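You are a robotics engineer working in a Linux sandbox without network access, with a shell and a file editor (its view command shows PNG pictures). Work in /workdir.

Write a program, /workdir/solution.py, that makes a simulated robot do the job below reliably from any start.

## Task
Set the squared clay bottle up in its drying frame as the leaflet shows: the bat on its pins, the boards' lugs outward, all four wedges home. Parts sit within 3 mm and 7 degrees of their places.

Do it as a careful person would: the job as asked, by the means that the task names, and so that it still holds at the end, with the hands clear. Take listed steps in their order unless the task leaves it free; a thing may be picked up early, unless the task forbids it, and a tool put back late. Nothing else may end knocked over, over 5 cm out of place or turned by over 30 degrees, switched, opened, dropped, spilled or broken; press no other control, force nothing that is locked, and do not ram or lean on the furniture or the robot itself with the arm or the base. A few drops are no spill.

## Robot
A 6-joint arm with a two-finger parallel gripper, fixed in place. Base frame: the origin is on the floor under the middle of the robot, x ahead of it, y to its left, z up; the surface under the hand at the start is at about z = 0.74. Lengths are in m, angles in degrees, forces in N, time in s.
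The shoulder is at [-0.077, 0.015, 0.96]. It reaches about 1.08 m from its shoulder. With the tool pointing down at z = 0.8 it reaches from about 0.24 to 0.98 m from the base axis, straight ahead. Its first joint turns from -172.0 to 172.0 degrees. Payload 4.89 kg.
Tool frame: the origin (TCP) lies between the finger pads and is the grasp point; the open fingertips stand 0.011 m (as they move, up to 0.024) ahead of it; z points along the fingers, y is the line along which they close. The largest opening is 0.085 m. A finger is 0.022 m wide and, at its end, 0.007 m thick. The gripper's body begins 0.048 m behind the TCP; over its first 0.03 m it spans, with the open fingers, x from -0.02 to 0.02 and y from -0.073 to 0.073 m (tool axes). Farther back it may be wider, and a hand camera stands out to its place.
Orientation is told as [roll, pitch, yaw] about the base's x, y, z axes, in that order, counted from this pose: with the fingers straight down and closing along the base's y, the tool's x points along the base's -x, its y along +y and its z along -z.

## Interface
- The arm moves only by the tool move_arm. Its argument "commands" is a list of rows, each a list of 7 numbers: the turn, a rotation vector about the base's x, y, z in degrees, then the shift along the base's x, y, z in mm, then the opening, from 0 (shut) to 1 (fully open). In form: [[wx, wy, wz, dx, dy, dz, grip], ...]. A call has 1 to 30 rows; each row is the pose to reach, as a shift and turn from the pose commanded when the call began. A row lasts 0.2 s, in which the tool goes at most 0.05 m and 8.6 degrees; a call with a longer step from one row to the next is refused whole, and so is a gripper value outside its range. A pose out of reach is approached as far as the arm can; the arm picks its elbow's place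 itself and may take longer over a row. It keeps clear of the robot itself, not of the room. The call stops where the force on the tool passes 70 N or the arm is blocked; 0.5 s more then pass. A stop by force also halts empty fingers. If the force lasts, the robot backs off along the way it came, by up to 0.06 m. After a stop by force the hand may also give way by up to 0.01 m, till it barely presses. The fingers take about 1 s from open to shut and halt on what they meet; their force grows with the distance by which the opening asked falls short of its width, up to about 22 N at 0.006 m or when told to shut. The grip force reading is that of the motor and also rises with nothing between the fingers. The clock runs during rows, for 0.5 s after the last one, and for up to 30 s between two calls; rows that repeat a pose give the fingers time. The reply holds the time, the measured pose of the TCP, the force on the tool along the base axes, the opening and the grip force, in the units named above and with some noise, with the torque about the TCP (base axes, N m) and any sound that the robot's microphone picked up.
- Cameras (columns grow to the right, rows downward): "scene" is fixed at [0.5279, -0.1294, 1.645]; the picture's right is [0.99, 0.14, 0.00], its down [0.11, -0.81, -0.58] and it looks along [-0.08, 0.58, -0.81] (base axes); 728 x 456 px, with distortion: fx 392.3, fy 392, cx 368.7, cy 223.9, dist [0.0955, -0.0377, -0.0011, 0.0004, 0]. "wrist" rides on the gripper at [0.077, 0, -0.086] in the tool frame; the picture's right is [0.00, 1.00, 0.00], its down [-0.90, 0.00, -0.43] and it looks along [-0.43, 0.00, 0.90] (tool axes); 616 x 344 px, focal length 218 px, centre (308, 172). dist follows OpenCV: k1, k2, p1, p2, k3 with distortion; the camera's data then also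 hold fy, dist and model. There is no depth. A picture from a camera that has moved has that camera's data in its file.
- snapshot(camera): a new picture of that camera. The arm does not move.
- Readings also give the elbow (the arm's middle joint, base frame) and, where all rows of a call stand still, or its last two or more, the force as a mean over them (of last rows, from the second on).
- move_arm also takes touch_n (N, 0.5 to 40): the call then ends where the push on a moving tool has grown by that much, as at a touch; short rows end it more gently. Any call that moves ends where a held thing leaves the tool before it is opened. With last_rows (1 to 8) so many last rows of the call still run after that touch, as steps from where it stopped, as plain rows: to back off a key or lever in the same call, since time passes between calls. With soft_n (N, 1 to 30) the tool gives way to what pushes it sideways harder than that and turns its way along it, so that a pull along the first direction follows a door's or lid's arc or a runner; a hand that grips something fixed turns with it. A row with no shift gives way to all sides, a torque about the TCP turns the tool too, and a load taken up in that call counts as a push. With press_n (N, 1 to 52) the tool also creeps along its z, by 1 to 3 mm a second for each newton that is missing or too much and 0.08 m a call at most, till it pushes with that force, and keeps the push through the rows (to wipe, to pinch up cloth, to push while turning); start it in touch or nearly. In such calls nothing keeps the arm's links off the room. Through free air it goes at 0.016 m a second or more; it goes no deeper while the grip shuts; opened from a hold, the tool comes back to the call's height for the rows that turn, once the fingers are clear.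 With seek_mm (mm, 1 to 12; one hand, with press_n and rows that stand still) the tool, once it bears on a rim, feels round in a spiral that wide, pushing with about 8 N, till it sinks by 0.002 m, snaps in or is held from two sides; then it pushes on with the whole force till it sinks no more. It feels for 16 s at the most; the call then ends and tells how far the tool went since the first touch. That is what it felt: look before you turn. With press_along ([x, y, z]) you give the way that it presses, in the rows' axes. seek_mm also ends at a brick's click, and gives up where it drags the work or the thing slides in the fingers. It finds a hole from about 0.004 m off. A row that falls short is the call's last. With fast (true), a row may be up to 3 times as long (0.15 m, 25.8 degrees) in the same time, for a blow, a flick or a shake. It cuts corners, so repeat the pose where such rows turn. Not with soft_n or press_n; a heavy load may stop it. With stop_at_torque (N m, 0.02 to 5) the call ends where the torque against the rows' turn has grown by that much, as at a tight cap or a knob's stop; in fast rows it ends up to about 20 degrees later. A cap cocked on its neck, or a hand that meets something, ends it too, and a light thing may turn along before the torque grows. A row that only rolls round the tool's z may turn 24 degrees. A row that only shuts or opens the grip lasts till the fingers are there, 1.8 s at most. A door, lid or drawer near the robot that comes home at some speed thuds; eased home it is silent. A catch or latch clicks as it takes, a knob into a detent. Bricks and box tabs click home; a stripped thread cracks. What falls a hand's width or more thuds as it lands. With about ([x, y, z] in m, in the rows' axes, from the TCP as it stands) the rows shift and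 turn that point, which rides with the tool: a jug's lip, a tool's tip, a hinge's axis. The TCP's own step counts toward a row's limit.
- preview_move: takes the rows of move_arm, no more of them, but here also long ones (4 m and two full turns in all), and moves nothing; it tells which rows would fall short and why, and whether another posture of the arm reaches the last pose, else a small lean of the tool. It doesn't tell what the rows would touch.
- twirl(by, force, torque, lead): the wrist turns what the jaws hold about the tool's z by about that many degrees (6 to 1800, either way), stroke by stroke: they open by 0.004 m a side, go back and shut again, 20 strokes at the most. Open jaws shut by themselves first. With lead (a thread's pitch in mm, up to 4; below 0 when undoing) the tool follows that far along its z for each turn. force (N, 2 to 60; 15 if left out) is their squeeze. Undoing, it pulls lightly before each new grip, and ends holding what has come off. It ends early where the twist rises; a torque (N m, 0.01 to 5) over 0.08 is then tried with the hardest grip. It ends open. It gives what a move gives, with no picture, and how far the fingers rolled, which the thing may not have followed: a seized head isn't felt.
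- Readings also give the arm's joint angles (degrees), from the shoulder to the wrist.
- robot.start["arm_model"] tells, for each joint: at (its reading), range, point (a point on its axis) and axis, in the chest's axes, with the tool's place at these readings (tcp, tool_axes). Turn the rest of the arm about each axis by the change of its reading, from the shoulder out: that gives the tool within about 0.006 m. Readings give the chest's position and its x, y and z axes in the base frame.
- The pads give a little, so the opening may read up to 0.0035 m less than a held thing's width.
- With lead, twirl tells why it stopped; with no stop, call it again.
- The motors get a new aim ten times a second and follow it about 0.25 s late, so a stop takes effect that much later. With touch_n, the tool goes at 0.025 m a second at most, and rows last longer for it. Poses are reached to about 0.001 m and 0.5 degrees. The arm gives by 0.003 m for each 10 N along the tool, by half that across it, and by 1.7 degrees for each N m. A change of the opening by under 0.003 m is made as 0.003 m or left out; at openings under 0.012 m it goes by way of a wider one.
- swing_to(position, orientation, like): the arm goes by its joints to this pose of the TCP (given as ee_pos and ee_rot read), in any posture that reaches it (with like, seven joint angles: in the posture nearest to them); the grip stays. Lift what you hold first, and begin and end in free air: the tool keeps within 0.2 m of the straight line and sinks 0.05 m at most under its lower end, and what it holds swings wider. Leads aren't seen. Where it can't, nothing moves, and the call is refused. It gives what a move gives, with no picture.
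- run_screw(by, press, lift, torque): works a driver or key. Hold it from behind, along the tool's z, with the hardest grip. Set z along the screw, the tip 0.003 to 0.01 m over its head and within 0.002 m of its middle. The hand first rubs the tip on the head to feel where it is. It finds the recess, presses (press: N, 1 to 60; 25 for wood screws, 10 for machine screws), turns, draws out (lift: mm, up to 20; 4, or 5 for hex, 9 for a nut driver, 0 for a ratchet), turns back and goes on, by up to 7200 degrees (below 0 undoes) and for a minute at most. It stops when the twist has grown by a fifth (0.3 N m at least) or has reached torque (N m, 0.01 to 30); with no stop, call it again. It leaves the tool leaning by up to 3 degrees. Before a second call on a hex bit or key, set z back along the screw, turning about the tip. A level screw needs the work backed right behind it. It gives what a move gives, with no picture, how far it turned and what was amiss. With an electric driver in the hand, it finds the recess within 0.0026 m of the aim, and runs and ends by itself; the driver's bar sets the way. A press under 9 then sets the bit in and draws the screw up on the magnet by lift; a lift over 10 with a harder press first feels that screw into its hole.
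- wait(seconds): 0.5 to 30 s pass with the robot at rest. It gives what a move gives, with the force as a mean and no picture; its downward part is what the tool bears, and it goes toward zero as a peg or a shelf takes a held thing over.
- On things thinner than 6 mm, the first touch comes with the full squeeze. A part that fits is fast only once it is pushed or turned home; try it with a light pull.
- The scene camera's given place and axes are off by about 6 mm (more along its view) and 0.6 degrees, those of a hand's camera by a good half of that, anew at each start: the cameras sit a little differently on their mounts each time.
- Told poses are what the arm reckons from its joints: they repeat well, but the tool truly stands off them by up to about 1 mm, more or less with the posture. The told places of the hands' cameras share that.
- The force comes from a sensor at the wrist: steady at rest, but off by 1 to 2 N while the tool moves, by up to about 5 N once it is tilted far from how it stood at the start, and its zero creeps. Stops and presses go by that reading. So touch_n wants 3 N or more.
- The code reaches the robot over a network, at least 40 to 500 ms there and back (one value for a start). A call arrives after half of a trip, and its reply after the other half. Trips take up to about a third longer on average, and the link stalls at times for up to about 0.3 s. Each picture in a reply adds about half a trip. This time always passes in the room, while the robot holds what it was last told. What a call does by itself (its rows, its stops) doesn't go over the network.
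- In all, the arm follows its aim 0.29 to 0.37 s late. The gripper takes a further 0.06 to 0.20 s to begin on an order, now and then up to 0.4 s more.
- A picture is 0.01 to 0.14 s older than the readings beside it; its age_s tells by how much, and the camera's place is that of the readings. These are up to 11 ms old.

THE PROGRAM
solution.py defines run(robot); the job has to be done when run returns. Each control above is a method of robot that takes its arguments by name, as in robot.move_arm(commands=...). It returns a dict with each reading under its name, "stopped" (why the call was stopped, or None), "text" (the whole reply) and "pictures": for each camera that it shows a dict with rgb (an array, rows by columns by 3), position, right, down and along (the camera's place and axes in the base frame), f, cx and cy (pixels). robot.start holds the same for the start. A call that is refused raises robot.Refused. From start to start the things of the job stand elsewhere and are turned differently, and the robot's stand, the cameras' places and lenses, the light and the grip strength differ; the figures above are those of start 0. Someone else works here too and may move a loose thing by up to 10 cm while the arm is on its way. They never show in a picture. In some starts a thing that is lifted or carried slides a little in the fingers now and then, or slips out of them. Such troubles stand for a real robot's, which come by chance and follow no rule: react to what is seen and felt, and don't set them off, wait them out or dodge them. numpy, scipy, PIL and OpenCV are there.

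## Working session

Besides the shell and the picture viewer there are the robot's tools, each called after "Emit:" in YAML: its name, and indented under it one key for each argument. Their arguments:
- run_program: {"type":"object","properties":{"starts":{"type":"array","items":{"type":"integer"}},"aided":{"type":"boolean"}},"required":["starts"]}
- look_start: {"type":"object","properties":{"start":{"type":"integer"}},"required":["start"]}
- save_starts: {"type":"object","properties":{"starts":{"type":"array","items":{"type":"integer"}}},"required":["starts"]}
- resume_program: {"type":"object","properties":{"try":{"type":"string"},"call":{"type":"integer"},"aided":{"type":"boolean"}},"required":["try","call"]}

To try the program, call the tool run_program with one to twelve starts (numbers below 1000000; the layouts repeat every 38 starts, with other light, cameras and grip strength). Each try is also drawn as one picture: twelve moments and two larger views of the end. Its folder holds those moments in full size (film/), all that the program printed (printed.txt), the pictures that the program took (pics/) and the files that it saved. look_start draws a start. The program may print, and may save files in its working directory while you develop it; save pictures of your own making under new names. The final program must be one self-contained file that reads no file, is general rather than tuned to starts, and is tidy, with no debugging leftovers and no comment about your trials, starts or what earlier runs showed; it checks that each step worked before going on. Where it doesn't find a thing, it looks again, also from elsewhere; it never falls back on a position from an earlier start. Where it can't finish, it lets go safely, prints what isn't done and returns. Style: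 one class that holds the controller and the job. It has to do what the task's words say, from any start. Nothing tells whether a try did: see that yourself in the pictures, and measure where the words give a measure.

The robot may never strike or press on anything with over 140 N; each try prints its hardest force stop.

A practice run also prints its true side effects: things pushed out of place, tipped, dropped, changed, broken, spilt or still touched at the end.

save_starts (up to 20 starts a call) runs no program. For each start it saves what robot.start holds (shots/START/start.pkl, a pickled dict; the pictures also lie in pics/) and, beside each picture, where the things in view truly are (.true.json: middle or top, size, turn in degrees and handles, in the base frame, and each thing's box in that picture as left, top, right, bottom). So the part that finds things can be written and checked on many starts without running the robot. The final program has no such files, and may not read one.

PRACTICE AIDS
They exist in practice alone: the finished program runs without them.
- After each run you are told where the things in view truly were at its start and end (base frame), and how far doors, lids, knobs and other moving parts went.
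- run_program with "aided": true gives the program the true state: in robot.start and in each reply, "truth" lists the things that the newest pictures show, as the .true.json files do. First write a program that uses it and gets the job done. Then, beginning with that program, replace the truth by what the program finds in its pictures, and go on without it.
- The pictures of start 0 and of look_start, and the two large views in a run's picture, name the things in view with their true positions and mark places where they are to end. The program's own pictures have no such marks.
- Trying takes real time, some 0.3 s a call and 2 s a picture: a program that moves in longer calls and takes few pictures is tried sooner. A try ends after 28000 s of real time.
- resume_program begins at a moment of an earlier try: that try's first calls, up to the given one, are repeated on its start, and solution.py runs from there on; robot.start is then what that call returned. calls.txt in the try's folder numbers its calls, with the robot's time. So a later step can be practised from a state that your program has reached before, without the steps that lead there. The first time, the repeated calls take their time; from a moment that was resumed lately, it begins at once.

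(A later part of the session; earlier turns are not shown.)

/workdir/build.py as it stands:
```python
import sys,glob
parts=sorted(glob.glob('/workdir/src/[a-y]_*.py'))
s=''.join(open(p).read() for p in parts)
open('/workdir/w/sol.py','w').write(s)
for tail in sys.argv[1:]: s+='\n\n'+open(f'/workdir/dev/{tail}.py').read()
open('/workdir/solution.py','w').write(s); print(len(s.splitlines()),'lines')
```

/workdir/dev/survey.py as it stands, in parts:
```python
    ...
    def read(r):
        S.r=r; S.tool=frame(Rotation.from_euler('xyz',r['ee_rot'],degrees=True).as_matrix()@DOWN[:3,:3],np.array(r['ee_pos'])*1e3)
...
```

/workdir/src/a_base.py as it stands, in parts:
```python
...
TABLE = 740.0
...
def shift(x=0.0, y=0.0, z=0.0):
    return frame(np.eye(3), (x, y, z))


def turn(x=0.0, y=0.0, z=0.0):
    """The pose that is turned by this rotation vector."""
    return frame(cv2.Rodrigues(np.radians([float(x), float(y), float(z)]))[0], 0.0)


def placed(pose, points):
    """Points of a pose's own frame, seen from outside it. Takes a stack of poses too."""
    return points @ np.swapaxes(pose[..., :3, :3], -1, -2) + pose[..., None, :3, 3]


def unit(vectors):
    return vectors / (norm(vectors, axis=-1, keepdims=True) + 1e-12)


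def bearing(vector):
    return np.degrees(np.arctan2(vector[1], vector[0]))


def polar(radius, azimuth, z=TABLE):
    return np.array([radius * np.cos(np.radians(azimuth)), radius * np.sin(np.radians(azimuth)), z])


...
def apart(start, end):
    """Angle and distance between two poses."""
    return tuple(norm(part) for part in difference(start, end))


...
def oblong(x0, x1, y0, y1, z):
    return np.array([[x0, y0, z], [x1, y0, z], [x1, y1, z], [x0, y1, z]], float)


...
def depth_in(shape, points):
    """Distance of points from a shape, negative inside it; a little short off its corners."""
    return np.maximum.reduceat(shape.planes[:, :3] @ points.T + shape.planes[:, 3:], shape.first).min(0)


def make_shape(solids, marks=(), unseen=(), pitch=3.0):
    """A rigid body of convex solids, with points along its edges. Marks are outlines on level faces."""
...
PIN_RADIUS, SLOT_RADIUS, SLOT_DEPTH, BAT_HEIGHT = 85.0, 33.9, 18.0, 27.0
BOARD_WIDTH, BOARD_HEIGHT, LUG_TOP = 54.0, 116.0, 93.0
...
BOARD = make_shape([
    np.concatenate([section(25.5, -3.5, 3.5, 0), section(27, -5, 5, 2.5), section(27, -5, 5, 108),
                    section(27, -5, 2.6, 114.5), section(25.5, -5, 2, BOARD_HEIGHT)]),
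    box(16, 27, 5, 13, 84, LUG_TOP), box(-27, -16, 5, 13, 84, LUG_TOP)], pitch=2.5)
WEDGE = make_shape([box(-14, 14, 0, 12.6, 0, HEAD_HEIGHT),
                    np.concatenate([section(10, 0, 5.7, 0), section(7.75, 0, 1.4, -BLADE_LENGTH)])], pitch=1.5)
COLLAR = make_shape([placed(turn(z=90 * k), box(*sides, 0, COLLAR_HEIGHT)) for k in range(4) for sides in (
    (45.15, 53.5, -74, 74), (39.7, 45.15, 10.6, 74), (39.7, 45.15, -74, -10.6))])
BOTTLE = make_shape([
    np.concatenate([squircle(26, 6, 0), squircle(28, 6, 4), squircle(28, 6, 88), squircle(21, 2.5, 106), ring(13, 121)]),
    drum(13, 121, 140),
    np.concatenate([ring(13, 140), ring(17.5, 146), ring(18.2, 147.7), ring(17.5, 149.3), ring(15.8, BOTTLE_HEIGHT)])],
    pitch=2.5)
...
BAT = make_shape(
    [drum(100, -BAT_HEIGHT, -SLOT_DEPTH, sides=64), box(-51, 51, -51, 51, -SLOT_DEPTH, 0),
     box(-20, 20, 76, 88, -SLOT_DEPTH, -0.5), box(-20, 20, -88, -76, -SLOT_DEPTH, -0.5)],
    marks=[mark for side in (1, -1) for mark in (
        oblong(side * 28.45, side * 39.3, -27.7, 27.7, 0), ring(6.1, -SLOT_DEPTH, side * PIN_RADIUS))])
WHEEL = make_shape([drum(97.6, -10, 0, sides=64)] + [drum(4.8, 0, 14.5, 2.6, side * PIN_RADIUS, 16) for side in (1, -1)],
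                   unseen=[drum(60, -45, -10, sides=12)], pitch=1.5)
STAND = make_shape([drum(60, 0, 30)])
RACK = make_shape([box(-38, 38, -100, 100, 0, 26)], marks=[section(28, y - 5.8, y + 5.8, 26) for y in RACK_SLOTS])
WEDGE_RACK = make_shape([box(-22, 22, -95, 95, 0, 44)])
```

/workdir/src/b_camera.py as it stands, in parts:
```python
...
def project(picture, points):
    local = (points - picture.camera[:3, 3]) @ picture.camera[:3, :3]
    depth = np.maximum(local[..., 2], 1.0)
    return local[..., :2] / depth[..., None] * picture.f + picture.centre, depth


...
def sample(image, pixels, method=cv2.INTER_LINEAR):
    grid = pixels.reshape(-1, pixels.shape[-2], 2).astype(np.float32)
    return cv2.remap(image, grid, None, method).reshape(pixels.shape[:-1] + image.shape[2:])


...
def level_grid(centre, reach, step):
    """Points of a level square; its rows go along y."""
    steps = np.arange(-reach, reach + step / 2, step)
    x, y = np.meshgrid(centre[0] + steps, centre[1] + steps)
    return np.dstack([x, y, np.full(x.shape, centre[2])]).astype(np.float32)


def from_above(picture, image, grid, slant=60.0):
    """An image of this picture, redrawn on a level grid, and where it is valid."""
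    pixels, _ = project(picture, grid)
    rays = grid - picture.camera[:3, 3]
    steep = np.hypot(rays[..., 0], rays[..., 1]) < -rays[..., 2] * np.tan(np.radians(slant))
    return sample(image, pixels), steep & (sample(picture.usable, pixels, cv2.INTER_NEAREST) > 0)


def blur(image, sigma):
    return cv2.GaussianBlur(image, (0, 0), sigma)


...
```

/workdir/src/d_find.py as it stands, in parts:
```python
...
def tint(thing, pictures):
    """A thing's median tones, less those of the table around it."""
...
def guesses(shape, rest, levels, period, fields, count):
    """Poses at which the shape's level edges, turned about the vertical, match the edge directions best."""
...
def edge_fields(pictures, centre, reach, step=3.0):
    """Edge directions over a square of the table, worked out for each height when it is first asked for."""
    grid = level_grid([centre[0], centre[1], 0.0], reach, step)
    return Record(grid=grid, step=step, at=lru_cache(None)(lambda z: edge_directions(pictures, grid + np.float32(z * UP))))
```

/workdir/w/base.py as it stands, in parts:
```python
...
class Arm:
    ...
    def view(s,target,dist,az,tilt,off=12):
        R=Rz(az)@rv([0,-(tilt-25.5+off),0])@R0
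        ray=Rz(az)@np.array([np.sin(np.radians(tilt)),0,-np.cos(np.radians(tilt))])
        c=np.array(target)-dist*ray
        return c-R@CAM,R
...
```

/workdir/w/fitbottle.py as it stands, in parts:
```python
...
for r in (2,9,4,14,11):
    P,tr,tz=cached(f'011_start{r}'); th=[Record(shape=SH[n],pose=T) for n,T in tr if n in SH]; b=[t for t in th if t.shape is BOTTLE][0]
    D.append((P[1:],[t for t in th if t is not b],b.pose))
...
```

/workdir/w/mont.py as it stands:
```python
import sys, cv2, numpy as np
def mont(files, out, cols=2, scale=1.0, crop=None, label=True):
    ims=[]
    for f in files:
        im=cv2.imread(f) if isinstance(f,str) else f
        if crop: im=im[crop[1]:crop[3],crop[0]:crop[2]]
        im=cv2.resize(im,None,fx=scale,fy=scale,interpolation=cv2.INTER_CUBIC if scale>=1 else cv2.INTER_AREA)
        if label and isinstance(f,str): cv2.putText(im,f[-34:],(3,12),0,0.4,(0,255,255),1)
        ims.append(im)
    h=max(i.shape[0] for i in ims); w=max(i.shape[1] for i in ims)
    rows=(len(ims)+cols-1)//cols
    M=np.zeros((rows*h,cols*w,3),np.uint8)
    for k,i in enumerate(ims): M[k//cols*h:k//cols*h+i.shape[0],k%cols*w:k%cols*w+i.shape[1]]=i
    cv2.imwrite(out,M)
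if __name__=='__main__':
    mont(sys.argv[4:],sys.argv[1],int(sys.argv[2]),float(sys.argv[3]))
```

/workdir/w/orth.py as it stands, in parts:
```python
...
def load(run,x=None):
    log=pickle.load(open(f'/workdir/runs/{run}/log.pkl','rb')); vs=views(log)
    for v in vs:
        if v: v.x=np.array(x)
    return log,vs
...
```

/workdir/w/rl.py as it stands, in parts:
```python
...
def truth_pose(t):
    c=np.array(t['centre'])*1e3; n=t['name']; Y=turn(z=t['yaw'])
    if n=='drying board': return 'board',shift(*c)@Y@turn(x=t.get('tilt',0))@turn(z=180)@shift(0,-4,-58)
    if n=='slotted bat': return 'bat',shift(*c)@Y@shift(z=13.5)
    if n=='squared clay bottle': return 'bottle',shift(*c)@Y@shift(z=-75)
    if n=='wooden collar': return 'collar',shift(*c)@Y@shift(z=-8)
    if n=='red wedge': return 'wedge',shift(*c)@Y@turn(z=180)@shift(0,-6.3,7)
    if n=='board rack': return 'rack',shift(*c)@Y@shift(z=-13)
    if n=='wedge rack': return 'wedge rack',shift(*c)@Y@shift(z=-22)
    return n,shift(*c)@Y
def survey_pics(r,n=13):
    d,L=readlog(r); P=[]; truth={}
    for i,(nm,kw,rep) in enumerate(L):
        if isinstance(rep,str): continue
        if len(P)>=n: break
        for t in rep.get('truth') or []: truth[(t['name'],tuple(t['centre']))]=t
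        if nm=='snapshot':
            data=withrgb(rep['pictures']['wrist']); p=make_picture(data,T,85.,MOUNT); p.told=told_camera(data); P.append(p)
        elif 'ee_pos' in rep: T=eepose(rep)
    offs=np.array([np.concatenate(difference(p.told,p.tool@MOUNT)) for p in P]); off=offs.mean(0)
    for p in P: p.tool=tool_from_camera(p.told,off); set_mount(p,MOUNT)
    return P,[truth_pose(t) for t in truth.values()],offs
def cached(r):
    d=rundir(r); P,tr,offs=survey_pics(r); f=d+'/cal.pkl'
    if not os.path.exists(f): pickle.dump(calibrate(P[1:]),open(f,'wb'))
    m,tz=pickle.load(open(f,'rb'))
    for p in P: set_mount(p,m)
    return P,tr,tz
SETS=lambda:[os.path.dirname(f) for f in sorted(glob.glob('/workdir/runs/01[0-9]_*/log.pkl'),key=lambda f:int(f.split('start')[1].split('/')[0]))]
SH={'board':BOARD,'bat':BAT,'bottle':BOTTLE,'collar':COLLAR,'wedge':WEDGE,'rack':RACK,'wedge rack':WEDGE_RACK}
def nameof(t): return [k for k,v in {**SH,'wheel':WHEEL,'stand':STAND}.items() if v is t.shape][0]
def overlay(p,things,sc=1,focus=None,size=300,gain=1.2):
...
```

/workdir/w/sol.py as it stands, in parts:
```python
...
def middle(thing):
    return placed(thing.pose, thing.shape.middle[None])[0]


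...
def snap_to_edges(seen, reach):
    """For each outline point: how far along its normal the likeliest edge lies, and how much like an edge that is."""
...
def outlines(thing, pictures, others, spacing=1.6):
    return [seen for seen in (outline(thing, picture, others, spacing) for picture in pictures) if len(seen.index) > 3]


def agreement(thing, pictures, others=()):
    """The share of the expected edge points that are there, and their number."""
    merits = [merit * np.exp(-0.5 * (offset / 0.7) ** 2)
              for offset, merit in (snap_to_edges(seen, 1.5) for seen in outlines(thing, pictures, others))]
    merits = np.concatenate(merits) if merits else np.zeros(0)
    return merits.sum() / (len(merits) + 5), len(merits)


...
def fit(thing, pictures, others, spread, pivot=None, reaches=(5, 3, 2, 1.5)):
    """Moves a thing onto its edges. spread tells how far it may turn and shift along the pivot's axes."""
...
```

View /workdir/w/m3.png

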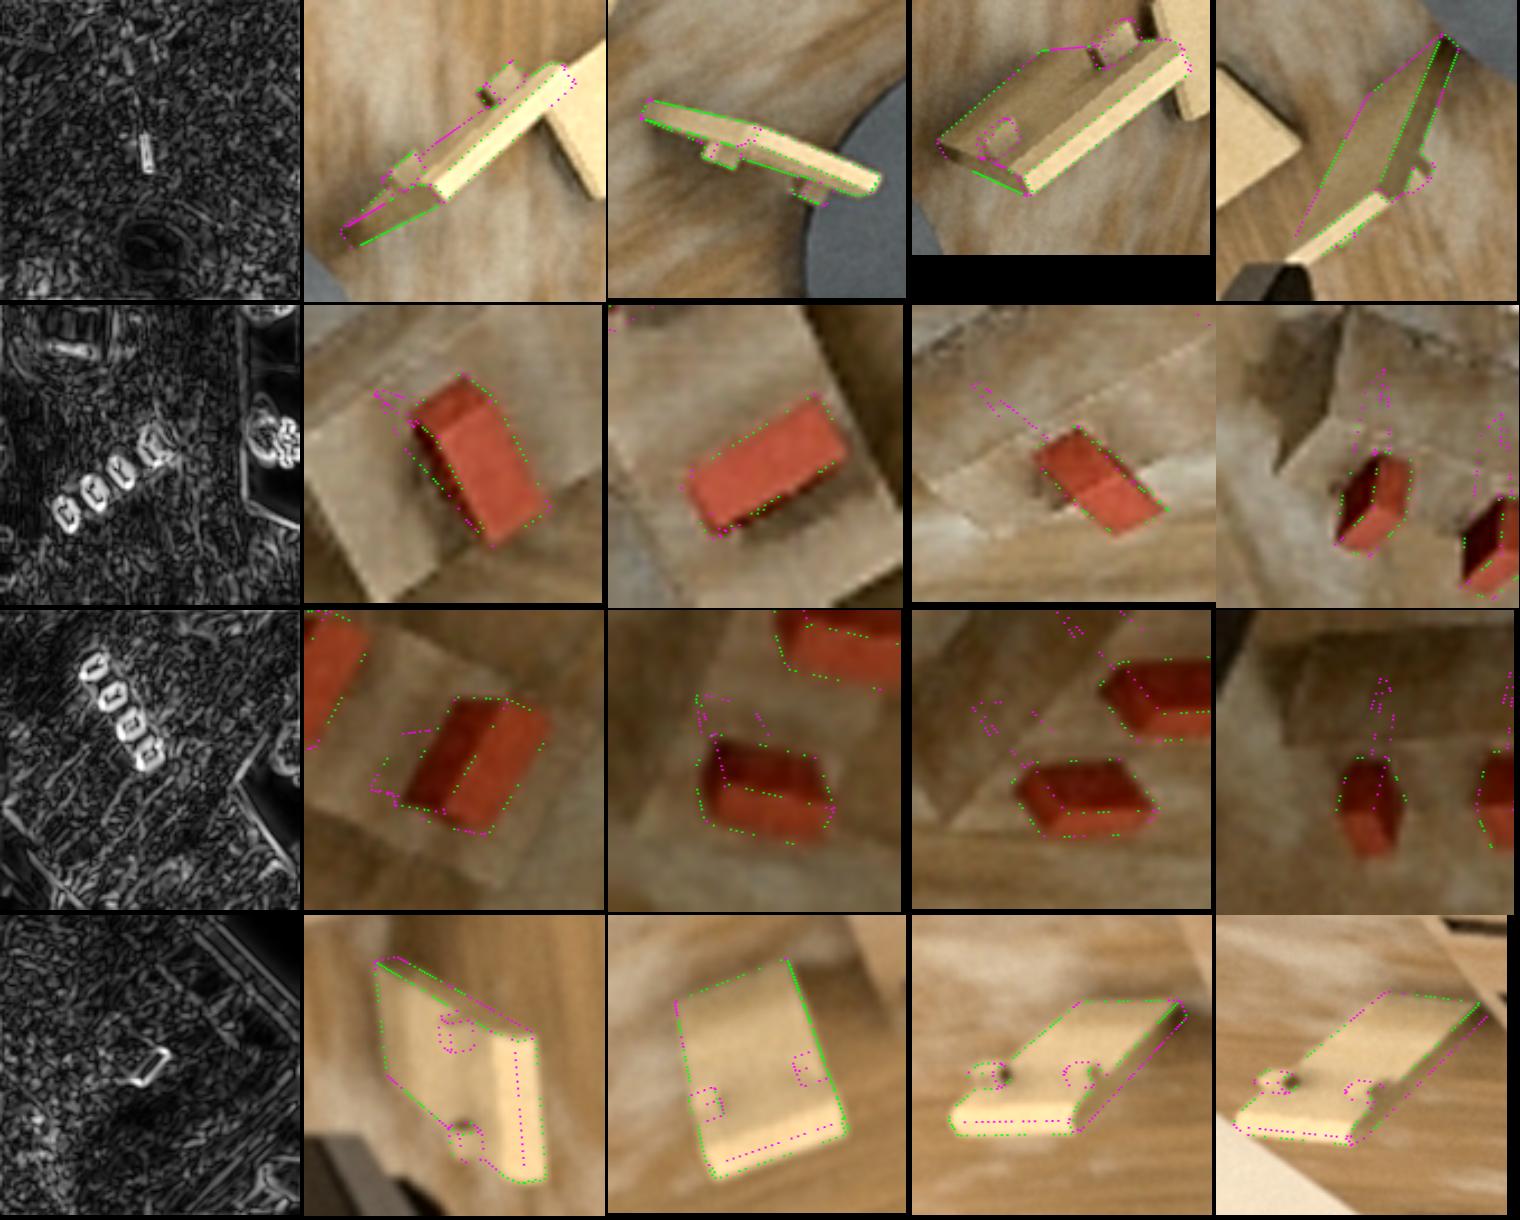

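```bash
cd /workdir; cat >> src/d_find.py <<'E'


LEVEL = (0.2, 0.2, 10, 10, 10, 3)
FREE = (15, 15, 15, 10, 10, 10)
BOARD_MIDDLE = shift(z=BOARD_HEIGHT / 2)
BOARD_FLAT = turn(x=-90) @ inv(BOARD_MIDDLE)
BOARD_FLIPS = [BOARD_MIDDLE @ flip @ inv(BOARD_MIDDLE) for flip in (turn(), turn(y=180), turn(z=180), turn(x=180))]
PINS = make_shape(WHEEL.solids[1:], pitch=1.0)


def kind(shape, name, least, tints, rests):
    """Gives a shape its name, the agreement and the range of tints that it must show, and its ways of resting."""
    shape.name, shape.least, shape.tints, shape.rests = name, least, np.array(tints), rests


def rest(pose, levels, period, spread=LEVEL, variants=(turn(),), usual=True):
    """A resting pose over the origin, the heights of its top edges, and the turn after which it looks the same."""
    return Record(pose=pose, levels=levels, period=period, spread=spread, variants=variants, usual=usual)


WOOD = [(-0.7, -0.15, -0.25), (0.9, 0.12, 0.35)]
kind(WHEEL, "wheel", 0.35, [(-0.9, -0.4, 0.12), (0.4, -0.04, 0.9)], [rest(shift(z=785), [785], 1)])
kind(BAT, "bat", 0.38, WOOD, [rest(shift(z=z), [z, z - SLOT_DEPTH], 180, usual=z == 797) for z in (797, 812, 767)])
kind(BOTTLE, "bottle", 0.3, [(-1.2, -0.4, 0.08), (0.5, -0.02, 0.9)],
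     [rest(shift(z=TABLE), [888], 1, variants=[turn(z=yaw) for yaw in (0, 30, 60)])])
kind(COLLAR, "collar", 0.33, [(-1.3, 0.08, -0.9), (-0.05, 0.42, 0.0)], [rest(shift(z=TABLE), [756], 90)])
kind(RACK, "board rack", 0.45, WOOD, [rest(shift(z=TABLE), [766], 180, variants=[shift(y=y) for y in (0, 52, -52)])])
kind(BOARD, "board", 0.3, [(-0.35, -0.22, -0.2), (1.0, 0.06, 0.4)],
     [rest(shift(z=750) @ BOARD_FLAT, [753], 180, FREE,
           [BOARD_MIDDLE @ shift(y=-rise) @ turn(x=pitch) @ inv(BOARD_MIDDLE)
            for rise, pitch in ((0, 5), (0, -5), (10, 0), (18, 16), (18, -16), (26, 0))]),
      rest(shift(z=TABLE + 3), [858], 180, (2, 2, 10, 10, 10, 6), BOARD_FLIPS[::2])])
kind(WEDGE, "wedge", 0.25, [(-1.4, 0.3, -2.0), (0.3, 1.4, -0.2)], [rest(shift(0, -6.3, 784), [804], 180)])
kind(WEDGE_RACK, "wedge rack", 0.0, WOOD, [])
kind(STAND, "bat stand", 0.0, WOOD, [])


def nearest_pictures(pictures, point, count=7):
    """The nearest pictures that have this point in view."""
    def shows(picture):
        return sample(picture.usable, project(picture, point[None])[0][None], cv2.INTER_NEAREST)[0, 0]
    return sorted(filter(shows, pictures), key=lambda picture: norm(picture.camera[:3, 3] - point))[:count]


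def best_fit(shape, poses, pictures, others, spread, pivot=None):
    """The best of the fits that begin at these poses."""
    trials = [Record(shape=shape, pose=pose) for pose in poses]
    best = trials[0] if len(trials) == 1 else max(
        trials, key=lambda trial: fit(trial, pictures, others, spread, pivot, reaches=(6, 3.5, 2)))
    best.score = fit(best, pictures, others, spread, pivot)
    return best


def overlap(thing, others):
    """How deep a thing reaches into the table or into other things."""
    points = placed(thing.pose, thing.shape.points)
    depths = [depth_in(other.shape, placed(inv(other.pose), points)).min() for other in others
              if other is not thing and norm(middle(other) - middle(thing)) < other.shape.radius + thing.shape.radius]
    return -min(depths + [points[:, 2].min() - TABLE])


def plausible(thing, pictures):
    low, high = thing.shape.tints
    tone = tint(thing, pictures)
    return thing.score > thing.shape.least and ((low < tone) & (tone < high)).all()


def orient_board(board, pictures, others):
    """Settles on which face and end the lugs are; board.lead tells by how much the best way won."""
    others = [other for other in others if other is not board]
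    evidence = []
    for flip in BOARD_FLIPS:
        trial = Record(shape=BOARD, pose=board.pose @ flip)
        total = -25.0 * max(0.0, TABLE - 2 - placed(trial.pose, BOARD.points)[:, 2].min())
        for seen in outlines(trial, pictures, others):
            offset, merit = snap_to_edges(seen, 1.5)
            on_lug = BOARD.points[seen.index, 1] > 5.5
            total += (merit * np.exp(-0.5 * offset ** 2) - 0.2)[on_lug].sum()
        evidence.append(total)
    second, first = np.argsort(evidence)[-2:]
    board.pose, board.lead = board.pose @ BOARD_FLIPS[first], evidence[first] - evidence[second]
    board.evidence = evidence


def orient_wheel(wheel, pictures, others):
    def pins_at(yaw):
        return Record(shape=PINS, pose=wheel.pose @ turn(z=yaw))
    pins = max(map(pins_at, range(0, 180, 2)), key=lambda trial: agreement(trial, pictures, others)[0])
    fit(pins, pictures, others, (0.01, 0.01, 3, 0.1, 0.1, 0.1), reaches=(2, 1.5, 1.5))
    wheel.pose = pins.pose


def find(shape, count, known, pictures, fields, unusual=False):
    """Up to count things of this shape that the pictures show besides the known ones."""
    candidates = []
    for way in shape.rests:
        if way.usual or unusual:
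            for _, pose in guesses(shape, way.pose, way.levels, way.period, fields, 2 * count + 2):
                near = nearest_pictures(pictures, placed(pose, shape.middle[None])[0])
                if near:
                    thing = best_fit(shape, [pose @ variant for variant in way.variants], near, known, way.spread)
                    candidates.append((thing, near, way.spread))
    found = []
    while len(found) < count:
        rivals = [other for other in known + found if other.shape is shape]
        candidates = [(thing, near, spread) for thing, near, spread in candidates
                      if all(overlap(thing, [other]) < 9 and norm(middle(thing) - middle(other)) > 9 for other in rivals)]
        fitting = [thing for thing, near, _ in candidates if plausible(thing, near)]
        if not fitting:
            break
        found.append(max(fitting, key=lambda thing: thing.score))
        for thing, near, spread in candidates:
            if 0 < norm(middle(thing) - middle(found[-1])) < 2 * shape.radius:
                thing.score = fit(thing, near, known + found, spread, reaches=(3, 2, 1.5))
    return found
E
python build.py log survey
cat > w/t_find.py <<'E'
import sys; sys.path.insert(0,'/workdir/w')
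from rl import *
def perr(x,T):
    n=nameof(x); sym={'bottle':90,'collar':90,'bat':180,'rack':180,'wedge':180,'wedge rack':180}.get(n,360)
    return min(apart(x.pose@turn(z=k),T)[0] for k in range(0,360,sym)),norm(middle(x)-placed(T,x.shape.middle[None])[0])
for d in SETS():
    if len(sys.argv)>1 and d.split('start')[1] not in sys.argv[1:]: continue
    P,tr,tz=cached(d); P=P[1:]; t=time.time()
    c=np.mean([p.camera[:3,3] for p in P],0); F=edge_fields(P,polar(700,bearing(c)),640); K=[]
    for S,n in ((WHEEL,1),(BAT,1),(BOTTLE,1),(COLLAR,1),(RACK,1),(BOARD,5),(WEDGE,5)): K+=find(S,n,K,P,F)
    o=[]
    for x in K:
        near=nearest_pictures(P,middle(x)); n=nameof(x)
        if n=='wheel': orient_wheel(x,near,K); o.append('wheel z%.1f y%.1f'%(x.pose[2,3],bearing(x.pose[:,0])%180)); continue
        if n=='board': orient_board(x,near,K); x.score=fit(x,near,K,FREE)
        e=min((perr(x,T) for m,T in tr if m==n),key=lambda e:e[1])
        if n=='board': o.append('\n    B%.2f z%.0f t%.0f L%.0f %s e%.0f/%.0f'%(x.score,middle(x)[2],np.degrees(np.arccos(x.pose[2,2])),x.lead,np.round(sorted(x.evidence)[-2:]),*e) if (e[0]>3 or e[1]>3 or x.lead<20) else 'B')
        elif e[0]>3 or e[1]>3: o.append('%s %.2f e%.0f/%.0f'%(n,x.score,*e))
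        else: o.append(n[:2])
    print(d[-2:],round(time.time()-t),*o,flush=True)
E
python w/t_find.py
```

```text
757 lines
t0 15 wheel z784.8 y135.2 ba bo co ra B B 
    B0.65 z757 t85 L42 [ 0. 42.] e170/1 
    B0.75 z747 t84 L16 [-11.   5.] e0/1 
    B0.57 z744 t84 L18 [-47. -29.] e0/27 we we we we
t2 15 wheel z784.2 y135.1 ba bo co ra B 
    B0.80 z746 t84 L9 [-5.  4.] e1/1 
    B0.76 z769 t78 L10 [ 5. 16.] e1/1 
    B0.69 z746 t84 L11 [-8.  3.] e1/1 
    B0.34 z753 t97 L6 [-4.  2.] e180/55 we we we we
t4 15 wheel z784.3 y135.1 ba bo co ra 
    B0.79 z746 t84 L9 [-4.  5.] e2/0 
    B0.76 z746 t84 L9 [-7.  2.] e2/1 B 
    B0.53 z801 t180 L3 [6. 9.] e180/8 
    B0.37 z753 t89 L5 [-18. -13.] e97/292 we we we we
t5 16 wheel z783.8 y135.1 ba bo co ra B B 
    B0.68 z745 t85 L10 [-8.  2.] e2/1 B 
    B0.41 z756 t86 L1 [-2. -0.] e177/25 we we we we
t9 14 wheel z783.9 y90.0 ba bo co ra B 
    B0.76 z746 t84 L18 [-18.   1.] e1/1 B B 
    B0.43 z740 t84 L21 [-132. -111.] e1/50 we we we
10 15 wheel z784.8 y90.0 ba bo co ra B 
    B0.52 z757 t84 L12 [ 5. 17.] e168/2 
    B0.72 z747 t85 L11 [-1. 10.] e1/2 
    B0.43 z751 t95 L8 [-3.  5.] e180/42 
    B0.43 z744 t84 L18 [-39. -20.] e2/28 we we we we
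11 16 wheel z783.9 y135.0 ba bo co ra B B B 
    B0.32 z766 t92 L5 [-132. -127.] e146/368 
    B0.27 z748 t92 L5 [-17. -12.] e179/29 we we we
12 15 wheel z785.1 y135.1 ba bo co ra 
    B0.80 z746 t84 L6 [-1.  5.] e1/1 
    B0.66 z767 t74 L43 [ 2. 45.] e148/1 
    B0.71 z747 t84 L8 [-4.  4.] e1/1 B 
    B0.38 z751 t90 L2 [-7. -5.] e168/396 we we we we
14 15 wheel z784.0 y135.1 ba bo co ra 
    B0.77 z746 t84 L14 [-11.   3.] e1/0 B B 
    B0.62 z746 t84 L14 [-10.   5.] e0/1 
    B0.36 z751 t89 L3 [-17. -14.] e178/170 we we we we
15 13 wheel z783.9 y135.1 ba bo co ra 
    B0.78 z746 t84 L6 [-4.  3.] e3/1 B 
    B0.72 z746 t84 L9 [-5.  4.] e1/0 
    B0.70 z749 t84 L21 [-10.  11.] e6/1 
    B0.38 z750 t90 L12 [-22. -10.] e172/224 we we
18 13 wheel z784.7 y135.1 ba bo co ra 
    B0.72 z748 t84 L13 [-9.  3.] e3/2 
    B0.72 z748 t84 L7 [-3.  4.] e3/2 B 
    B0.45 z799 t0 L4 [0. 4.] e0/2 
    B0.31 z751 t82 L11 [-8.  3.] e172/369 we we we we
19 14 wheel z783.9 y135.1 ba bo co ra 
    B0.71 z753 t89 L4 [3. 6.] e180/2 
    B0.72 z746 t84 L18 [-8. 10.] e1/1 
    B0.72 z746 t84 L15 [-15.   0.] e1/1 
    B0.56 z753 t89 L6 [-2.  4.] e180/21 
    B0.32 z750 t88 L8 [-20. -11.] e177/339 we we we we
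20 13 wheel z784.4 y135.0 ba bo co ra 
    B0.76 z748 t84 L5 [-5.  1.] e2/2 
    B0.61 z748 t89 L29 [-1. 28.] e179/1 
    B0.80 z747 t84 L13 [-10.   4.] e2/1 
    B0.50 z749 t92 L2 [-77. -76.] e178/9 
    B0.30 z758 t95 L1 [-7. -7.] e180/55 we we we we
```

```bash
cd /workdir; cat > w/t2.py <<'E'
import sys; sys.path.insert(0,'/workdir/w')
from rl import *
for r,k,S,w in ((19,'board',BOARD,1),(10,'board',BOARD,1),(9,'wedge',WEDGE,0),(15,'wedge',WEDGE,0),(11,'wedge',WEDGE,0)):
    P,tr,tz=cached(f'011_start{r}'); P=P[1:]; c=np.mean([p.camera[:3,3] for p in P],0); F=edge_fields(P,polar(700,bearing(c)),640)
    way=S.rests[w]; G=guesses(S,way.pose,way.levels,way.period,F,30)
    for n,T in tr:
        if n==k and T[2,2]>.9:
            m=placed(T,S.middle[None])[0]; dd=[norm((placed(g,S.middle[None])[0]-m)[:2]) for s,g in G]; i=np.argmin(dd); near=nearest_pictures(P,m)
            x=best_fit(S,[G[i][1]@v for v in way.variants],near,[],way.spread)
            print(r,k,i,round(G[i][0],2),round(dd[i]),round(bearing(G[i][1][:,0])-bearing(T[:,0])),len(near),round(x.score,2),tint(x,near),middle(x)-m,m-F.grid[213,213])
E
python w/t2.py
```

```text
19 board 0 0.26 13 176 7 0.35 [ 0.08  0.01 -0.09] [-9.4   2.07 -0.84] [-75.18 -95.13 798.  ]
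10 board 0 0.28 12 175 3 0.37 [-0.04 -0.03  0.  ] [-5.84  8.61  0.85] [-299.78 -259.22  798.  ]
9 wedge 3 0.32 14 -6 4 0.16 [-0.55  0.13 -0.11] [  5.25 -14.99   0.46] [-105.2  570.2  777. ]
9 wedge 2 0.34 2 -6 5 0.41 [-0.19  0.57 -0.59] [ 0.72 -0.3  -0.99] [-67.2 541.2 777. ]
9 wedge 0 0.36 2 -6 6 0.37 [-0.2   0.58 -0.62] [ 1.02  0.07 -1.07] [-29.2 512.2 777. ]
9 wedge 1 0.35 3 -6 5 0.39 [-0.47  0.65 -0.81] [ 0.64 -0.15 -0.97] [  8.8 483.2 777. ]
15 wedge 0 0.34 4 -6 4 0.38 [-0.48  0.67 -0.87] [ 0.5  -0.53  0.14] [-379.25  312.67  777.  ]
15 wedge 1 0.31 2 4 4 0.38 [-0.62  0.7  -0.95] [ 0.06 -0.25  0.1 ] [-353.25  352.67  777.  ]
15 wedge 2 0.3 13 4 4 0.15 [-0.34  0.23 -0.29] [  0.4  -12.21  -2.21] [-328.25  393.67  777.  ]
15 wedge 3 0.27 14 4 4 0.19 [-0.36  0.22 -0.25] [  2.38 -14.98  -0.66] [-302.25  433.67  777.  ]
11 wedge 0 0.36 3 -2 5 0.4 [-0.31  0.6  -0.7 ] [ 1.6  -0.66  0.18] [-302.08  364.91  777.  ]
11 wedge 1 0.34 3 -2 5 0.4 [-0.65  0.7  -0.98] [ 1.88 -1.5   0.25] [-268.08  398.91  777.  ]
11 wedge 3 0.29 6 -2 5 0.37 [-0.7   0.79 -1.06] [ 1.61 -0.44 -0.12] [-234.08  431.91  777.  ]
11 wedge 2 0.32 13 -2 5 0.15 [-0.41  0.28 -0.32] [  2.91 -14.43  -2.87] [-200.08  465.91  777.  ]
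```

```bash
cd /workdir; python - <<'E'
s=open('src/d_find.py').read()
a=s.index("def kind("); b=s.index("def nearest_pictures")
s=s[:a]+'''def rest(pose, levels, period, least, tints, spread=LEVEL, variants=(turn(),), usual=True):
    """A way of resting: the pose over the origin, the heights of its top edges, the turn after which it looks
    the same, the agreement and range of tints that it must show, and the changes from which fits begin."""
    return Record(pose=pose, levels=levels, period=period, least=least, tints=np.array(tints), spread=spread,
                  variants=variants, usual=usual)


WOOD, PALE = [(-0.7, -0.15, -0.25), (0.9, 0.12, 0.35)], [(0.15, -0.22, -0.2), (1.0, 0.06, 0.4)]
GREY, BROWN = [(-1.2, -0.4, 0.08), (0.5, -0.02, 0.9)], [(-1.3, 0.08, -0.9), (-0.05, 0.42, 0.0)]
RED = [(-1.4, 0.35, -2.0), (0.3, 1.4, -0.3)]
BOARD_LEANS = [BOARD_MIDDLE @ shift(y=-rise) @ turn(x=pitch) @ inv(BOARD_MIDDLE)
               for rise, pitch in ((0, 5), (0, -5), (10, 0), (18, 16), (18, -16), (26, 0))]
WHEEL.rests = [rest(shift(z=785), [785], 1, 0.35, GREY)]
BAT.rests = [rest(shift(z=z), [z, z - SLOT_DEPTH], 180, 0.38, WOOD, usual=z == 797) for z in (797, 812, 767)]
BOTTLE.rests = [rest(shift(z=TABLE), [888], 1, 0.3, GREY, variants=[turn(z=yaw) for yaw in (0, 30, 60)])]
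COLLAR.rests = [rest(shift(z=TABLE), [756], 90, 0.33, BROWN)]
RACK.rests = [rest(shift(z=TABLE), [766], 180, 0.45, WOOD, variants=[shift(y=y) for y in (0, 52, -52)])]
BOARD.rests = [rest(shift(z=750) @ BOARD_FLAT, [753], 180, 0.42, PALE, FREE, BOARD_LEANS),
               rest(shift(z=TABLE + 3), [858], 180, 0.3, WOOD, (2, 2, 10, 10, 10, 6),
                    [shift(x=x) @ flip for x in (0, 11, -11) for flip in BOARD_FLIPS[::2]])]
WEDGE.rests = [rest(shift(0, -6.3, 784), [804], 180, 0.25, RED, variants=[shift(y=y) for y in (0, 13, -13)])]


'''+s[b:]
a=s.index("def plausible"); b=s.index("def orient_wheel")
s=s[:a]+'''def coincide(thing, other):
    """Whether two things take up the same room."""
    return (depth_in(other.shape, placed(inv(other.pose) @ thing.pose, thing.shape.inner)) < 1).mean() > 0.2


def plausible(thing, way, pictures):
    tone = tint(thing, pictures)
    return thing.score > way.least and ((way.tints[0] < tone) & (tone < way.tints[1])).all()


def lowest(thing):
    return placed(thing.pose, thing.shape.points)[:, 2].min()


def orient_board(board, pictures, others):
    """Settles on which face and end the lugs are; board.lead tells by how much the best way won."""
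    others = [other for other in others if other is not board]
    evidence = []
    for flip in BOARD_FLIPS:
        trial = Record(shape=BOARD, pose=board.pose @ flip)
        sunk, rise, lugs_down = TABLE - lowest(trial), trial.pose[2, 2], trial.pose[2, 1] < -0.98
        total = -10.0 * max(0.0, sunk - 3)
        if rise > 0.9 or (lugs_down and 0.06 < rise < 0.14 and sunk > -3.5):
            total += 12.0
        for seen in outlines(trial, pictures, others):
            offset, merit = snap_to_edges(seen, 1.5)
            on_lug = BOARD.points[seen.index, 1] > 5.5
            total += (np.sqrt(merit) * np.exp(-0.5 * offset ** 2) - 0.28)[on_lug].sum()
        evidence.append(total)
    second, first = np.argsort(evidence)[-2:]
    board.pose, board.lead = board.pose @ BOARD_FLIPS[first], evidence[first] - evidence[second]
    board.evidence = evidence


'''+s[b:]
a=s.index("                    candidates.append((thing"); 
s=s[:a]+'''                    candidates.append((thing, way, near))
    found = []
    while len(found) < count:
        fitting = [thing for thing, way, near in candidates
                   if plausible(thing, way, near) and not any(coincide(thing, other) for other in known + found)]
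        if not fitting:
            break
        found.append(max(fitting, key=lambda thing: thing.score))
        for thing, way, near in candidates:
            if 0 < norm(middle(thing) - middle(found[-1])) < 2 * shape.radius:
                thing.score = fit(thing, near, known + found, way.spread, reaches=(3, 2, 1.5))
    return found
'''
open('src/d_find.py','w').write(s)
s=open('w/rl.py').read()
s=s.replace("    return P,[truth_pose(t) for t in truth.values()],offs","    return P,[truth_pose(t) for t in truth.values()],offs")
s+='''
def alt_board(T):
    c=placed(T,np.array([[0,4,58.]]))[0]; tilt=np.degrees(np.arccos(T[2,2])); Y=turn(z=bearing(-T[:,0]))
    return shift(*c)@Y@turn(x=-tilt)@turn(z=180)@shift(0,-4,-58)
'''
open('w/rl.py','w').write(s)
s=open('w/t_find.py').read()
s=s.replace("K=[]\n","K=[]; tr+=[(n,alt_board(T)) for n,T in tr if n=='board']\n").replace("key=lambda e:e[1])","key=lambda e:e[1]+e[0]/10)").replace("x.lead<20","x.lead<12").replace("e[0]>3 or e[1]>3 or","e[0]>4 or e[1]>3 or")
open('w/t_find.py','w').write(s)
E
python build.py log survey; python w/t_find.py
```

```text
762 lines
t0 16 wheel z784.8 y135.2 ba bo co ra B B 
    B0.65 z757 t85 L26 [12. 38.] e7/1 B we we we we
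t2 14 wheel z784.2 y135.1 ba bo co ra B B 
    B0.76 z769 t78 L11 [ 2. 14.] e1/1 B we we we we
t4 14 wheel z784.3 y135.1 ba bo co ra B B B 
    B0.49 z799 t0 L0 [16. 16.] e1/1 
    B0.33 z851 t7 L14 [ 3. 17.] e88/695 we we we we
t5 15 wheel z783.8 y135.1 ba bo co ra B B B B we we we we
t9 13 wheel z783.9 y90.0 ba bo co ra B B B B we we we we
10 14 wheel z784.8 y90.0 ba bo co ra B 
    B0.58 z750 t82 L2 [12. 14.] e180/6 B 
    B0.37 z799 t0 L8 [ 4. 11.] e1/1 we we we we
11 15 wheel z783.9 y135.0 ba bo co ra B B B B we we we we
12 14 wheel z785.1 y135.1 ba bo co ra B 
    B0.66 z767 t74 L40 [ 1. 40.] e7/1 B B 
    B0.35 z797 t12 L3 [-7. -3.] e112/58 we we we we
14 14 wheel z784.0 y135.1 ba bo co ra B B B B we we we we
15 14 wheel z783.9 y135.1 ba bo co ra B B B 
    B0.70 z749 t84 L42 [-22.  20.] e6/1 wedge 0.38 e3/0 we we we
18 14 wheel z784.7 y135.1 ba bo co ra B B B 
    B0.45 z799 t0 L3 [11. 14.] e0/2 we we we we
19 15 wheel z783.9 y135.1 ba bo co ra 
    B0.72 z752 t89 L1 [2. 3.] e172/2 B B B we we we we
20 13 wheel z784.4 y135.0 ba bo co ra B B B B we we we we
```

```bash
cd /workdir
cat >> src/d_find.py <<'E'


WEDGE_FLIP = shift(y=6.3) @ turn(z=180) @ shift(y=-6.3)


def rack_of(wedges, pictures, others):
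    """The rack that these wedges stand in. Their flat faces lie on its marks, so it tells their way round too."""
    poses = [wedges[0].pose @ flip @ shift(0, y, -44) for flip in (turn(), WEDGE_FLIP) for y in (-72, -24, 24, 72)]
    spots = np.array([middle(wedge) for wedge in wedges])
    reaches = np.array([np.abs(placed(inv(pose), spots)[:, 1]).max() for pose in poses])
    poses = [pose for pose, reach in zip(poses, reaches) if reach < max(90, reaches.min() + 1)]
    rack = best_fit(WEDGE_RACK, poses, nearest_pictures(pictures, spots.mean(0)), others, (0.1, 0.1, 4, 2, 0.3, 0.5))
    for wedge in wedges:
        wedge.pose = min((wedge.pose, wedge.pose @ WEDGE_FLIP),
                         key=lambda pose: abs((inv(rack.pose) @ pose)[1, 3] % 48 - 24))
    return rack


def map_room(pictures, things, centre, step=6.0):
    """Distances to the edge of the bare table, and to whatever else may stand tall: leaflet, pots, walls."""
    grid = level_grid([centre[0], centre[1], TABLE], 800, step)
    layers, weights = [], []
    for picture in pictures:
        bare = np.ones_like(picture.usable)
        for thing in things:
            pixels, depth = project(picture, placed(thing.pose, np.concatenate(thing.shape.solids)))
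            if depth.min() > 30:
                cv2.fillConvexPoly(bare, cv2.convexHull(pixels.round().astype(np.int32)), 0)
        tone, valid = from_above(picture, blur(picture.tones, 2.0), grid, 62)
        valid &= from_above(picture, cv2.erode(bare, np.ones((11, 11), np.uint8)), grid)[0] > 0
        layers.append(tone)
        weights.append(valid * unit(picture.camera[:3, 3] - grid)[..., 2] ** 6)
    layers, weights = np.array(layers), np.array(weights)
    close = norm(grid[..., :2] - centre[:2], axis=2) < 300
    usual = np.median(layers[(weights > 0) & close], 0)
    odd = (norm((layers - usual) * [0.0, 2.0, 1.0], axis=3) > 0.36) | (layers[..., 0] - usual[0] > 0.4)
    wood = ((weights * ~odd).sum(0) > 0.5 * weights.sum(0)).astype(np.uint8)
    for thing in things:
        spots = (placed(thing.pose, np.concatenate(thing.shape.solids))[:, :2] - grid[0, 0, :2]) / step
        footprint = cv2.convexHull(spots.round().astype(np.int32))
        cv2.fillConvexPoly(wood, footprint, 1)
        cv2.polylines(wood, [footprint], True, 1, 7)
    wood = cv2.morphologyEx(wood, cv2.MORPH_OPEN, np.ones((5, 5), np.uint8))
    wood = cv2.morphologyEx(wood, cv2.MORPH_CLOSE, np.ones((7, 7), np.uint8))
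    table = np.zeros_like(wood)
    cv2.drawContours(table, [max(cv2.findContours(wood, cv2.RETR_EXTERNAL, cv2.CHAIN_APPROX_SIMPLE)[0],
                                 key=cv2.contourArea)], 0, 1, -1)
    in_front = grid[..., :2] @ unit(centre[:2]) < norm(centre[:2]) - 60
    inside, clear = (step * (cv2.distanceTransform(mask.astype(np.uint8), cv2.DIST_L2, 5) - 0.5)
                     for mask in (table, (table > 0) | in_front))
    return Record(corner=grid[0, 0, :2], step=step, inside=inside, clear=clear)


def look_up(room, layer, points):
    cells = np.clip(((points[..., :2] - room.corner) / room.step).round().astype(int), 0, len(layer) - 1)
    return layer[cells[..., 1], cells[..., 0]]
E
python build.py log survey; cat > w/t_room.py <<'E'
import sys; sys.path.insert(0,'/workdir/w')
from rl import *
ims=[]
for d in SETS()[:12]:
    P,tr,tz=cached(d); P=P[1:]; f=d+'/things.pkl'
    if not os.path.exists(f):
        c=np.mean([p.camera[:3,3] for p in P],0); F=edge_fields(P,polar(700,bearing(c)),640); K=[]
        for S,n in ((WHEEL,1),(BAT,1),(BOTTLE,1),(COLLAR,1),(RACK,1),(BOARD,4),(WEDGE,4)): K+=find(S,n,K,P,F)
        pickle.dump([(nameof(k),k.pose) for k in K],open(f,'wb'))
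    K=[Record(shape={**SH,'wheel':WHEEL}[n],pose=T) for n,T in pickle.load(open(f,'rb'))]
    W=[k for k in K if k.shape is WEDGE]; wr=rack_of(W,P,K); K.append(wr)
    T=[T for n,T in tr if n=='wedge']; print(d[-2:],round(wr.score,2),[round(w.pose[:2,1]@T[0][:2,1]) for w in W],[ (wr.pose[:2,3]-T[:2,3]).round(1) for n,T in tr if n=='wedge rack'],end=' ')
    t=time.time(); R=map_room(P,K,K[0].pose[:3,3]); print(round(time.time()-t,1))
    g=level_grid([*K[0].pose[:2,3],740],800,6.); A=0;Wt=1e-9
    for p in P:
        im,v=from_above(p,p.rgb,g,62); w=(v*unit(p.camera[:3,3]-g)[...,2]**20)[...,None]; A=A+im*w; Wt=Wt+w
    im=cv2.resize(np.clip(A/Wt*1.2,0,255).astype(np.uint8)[...,::-1],None,fx=1.5,fy=1.5)
    for L,col in ((R.inside,(0,255,0)),(R.clear,(0,0,255))):
        cs,_=cv2.findContours(cv2.resize((L>0).astype(np.uint8),None,fx=1.5,fy=1.5),cv2.RETR_LIST,1); cv2.drawContours(im,cs,-1,col,1)
    for n,T in tr:
        if n=='leaflet': cv2.polylines(im,[((placed(T,oblong(-210,210,-96,96,0))[:,:2]-R.corner)/4).astype(np.int32)],True,(255,0,0),1)
    ims.append(im[::-1].copy())
mont(ims,'/workdir/w/m3.png',4,1)
E
python w/t_room.py
```

```text
818 lines
t0 0.42 [1, 1, 1, 1] [array([-0.4, -0.3])] 0.2
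t2 0.43 [1, 1, 1, 1] [array([-0.4, -0.4])] 0.2
t4 0.48 [1, 1, 1, 1] [array([ 0.3, -0.5])] 0.2
t5 0.29 [1, 1, 1, 1] [array([0.1, 0.4])] 0.2
t9 0.39 [1, 1, 1, 1] [array([ 0.8, -0.6])] 0.2
10 0.45 [1, 1, 1, 1] [array([-0.7,  0.4])] 0.2
11 0.36 [1, 1, 1, 1] [array([ 1.1, -0.5])] 0.2
12 0.44 [1, 1, 1, 1] [array([-0.9,  0.3])] 0.2
14 0.58 [1, 1, 1, 1] [array([-0.2,  0.6])] 0.2
15 0.39 [1, 1, 1, 1] [array([-0.2, -0.8])] 0.3
18 0.29 [1, 1, 1, 1] [array([ 0.3, -0.5])] 0.2
19 0.52 [1, 1, 1, 1] [array([-0.7, -0.5])] 0.2
```

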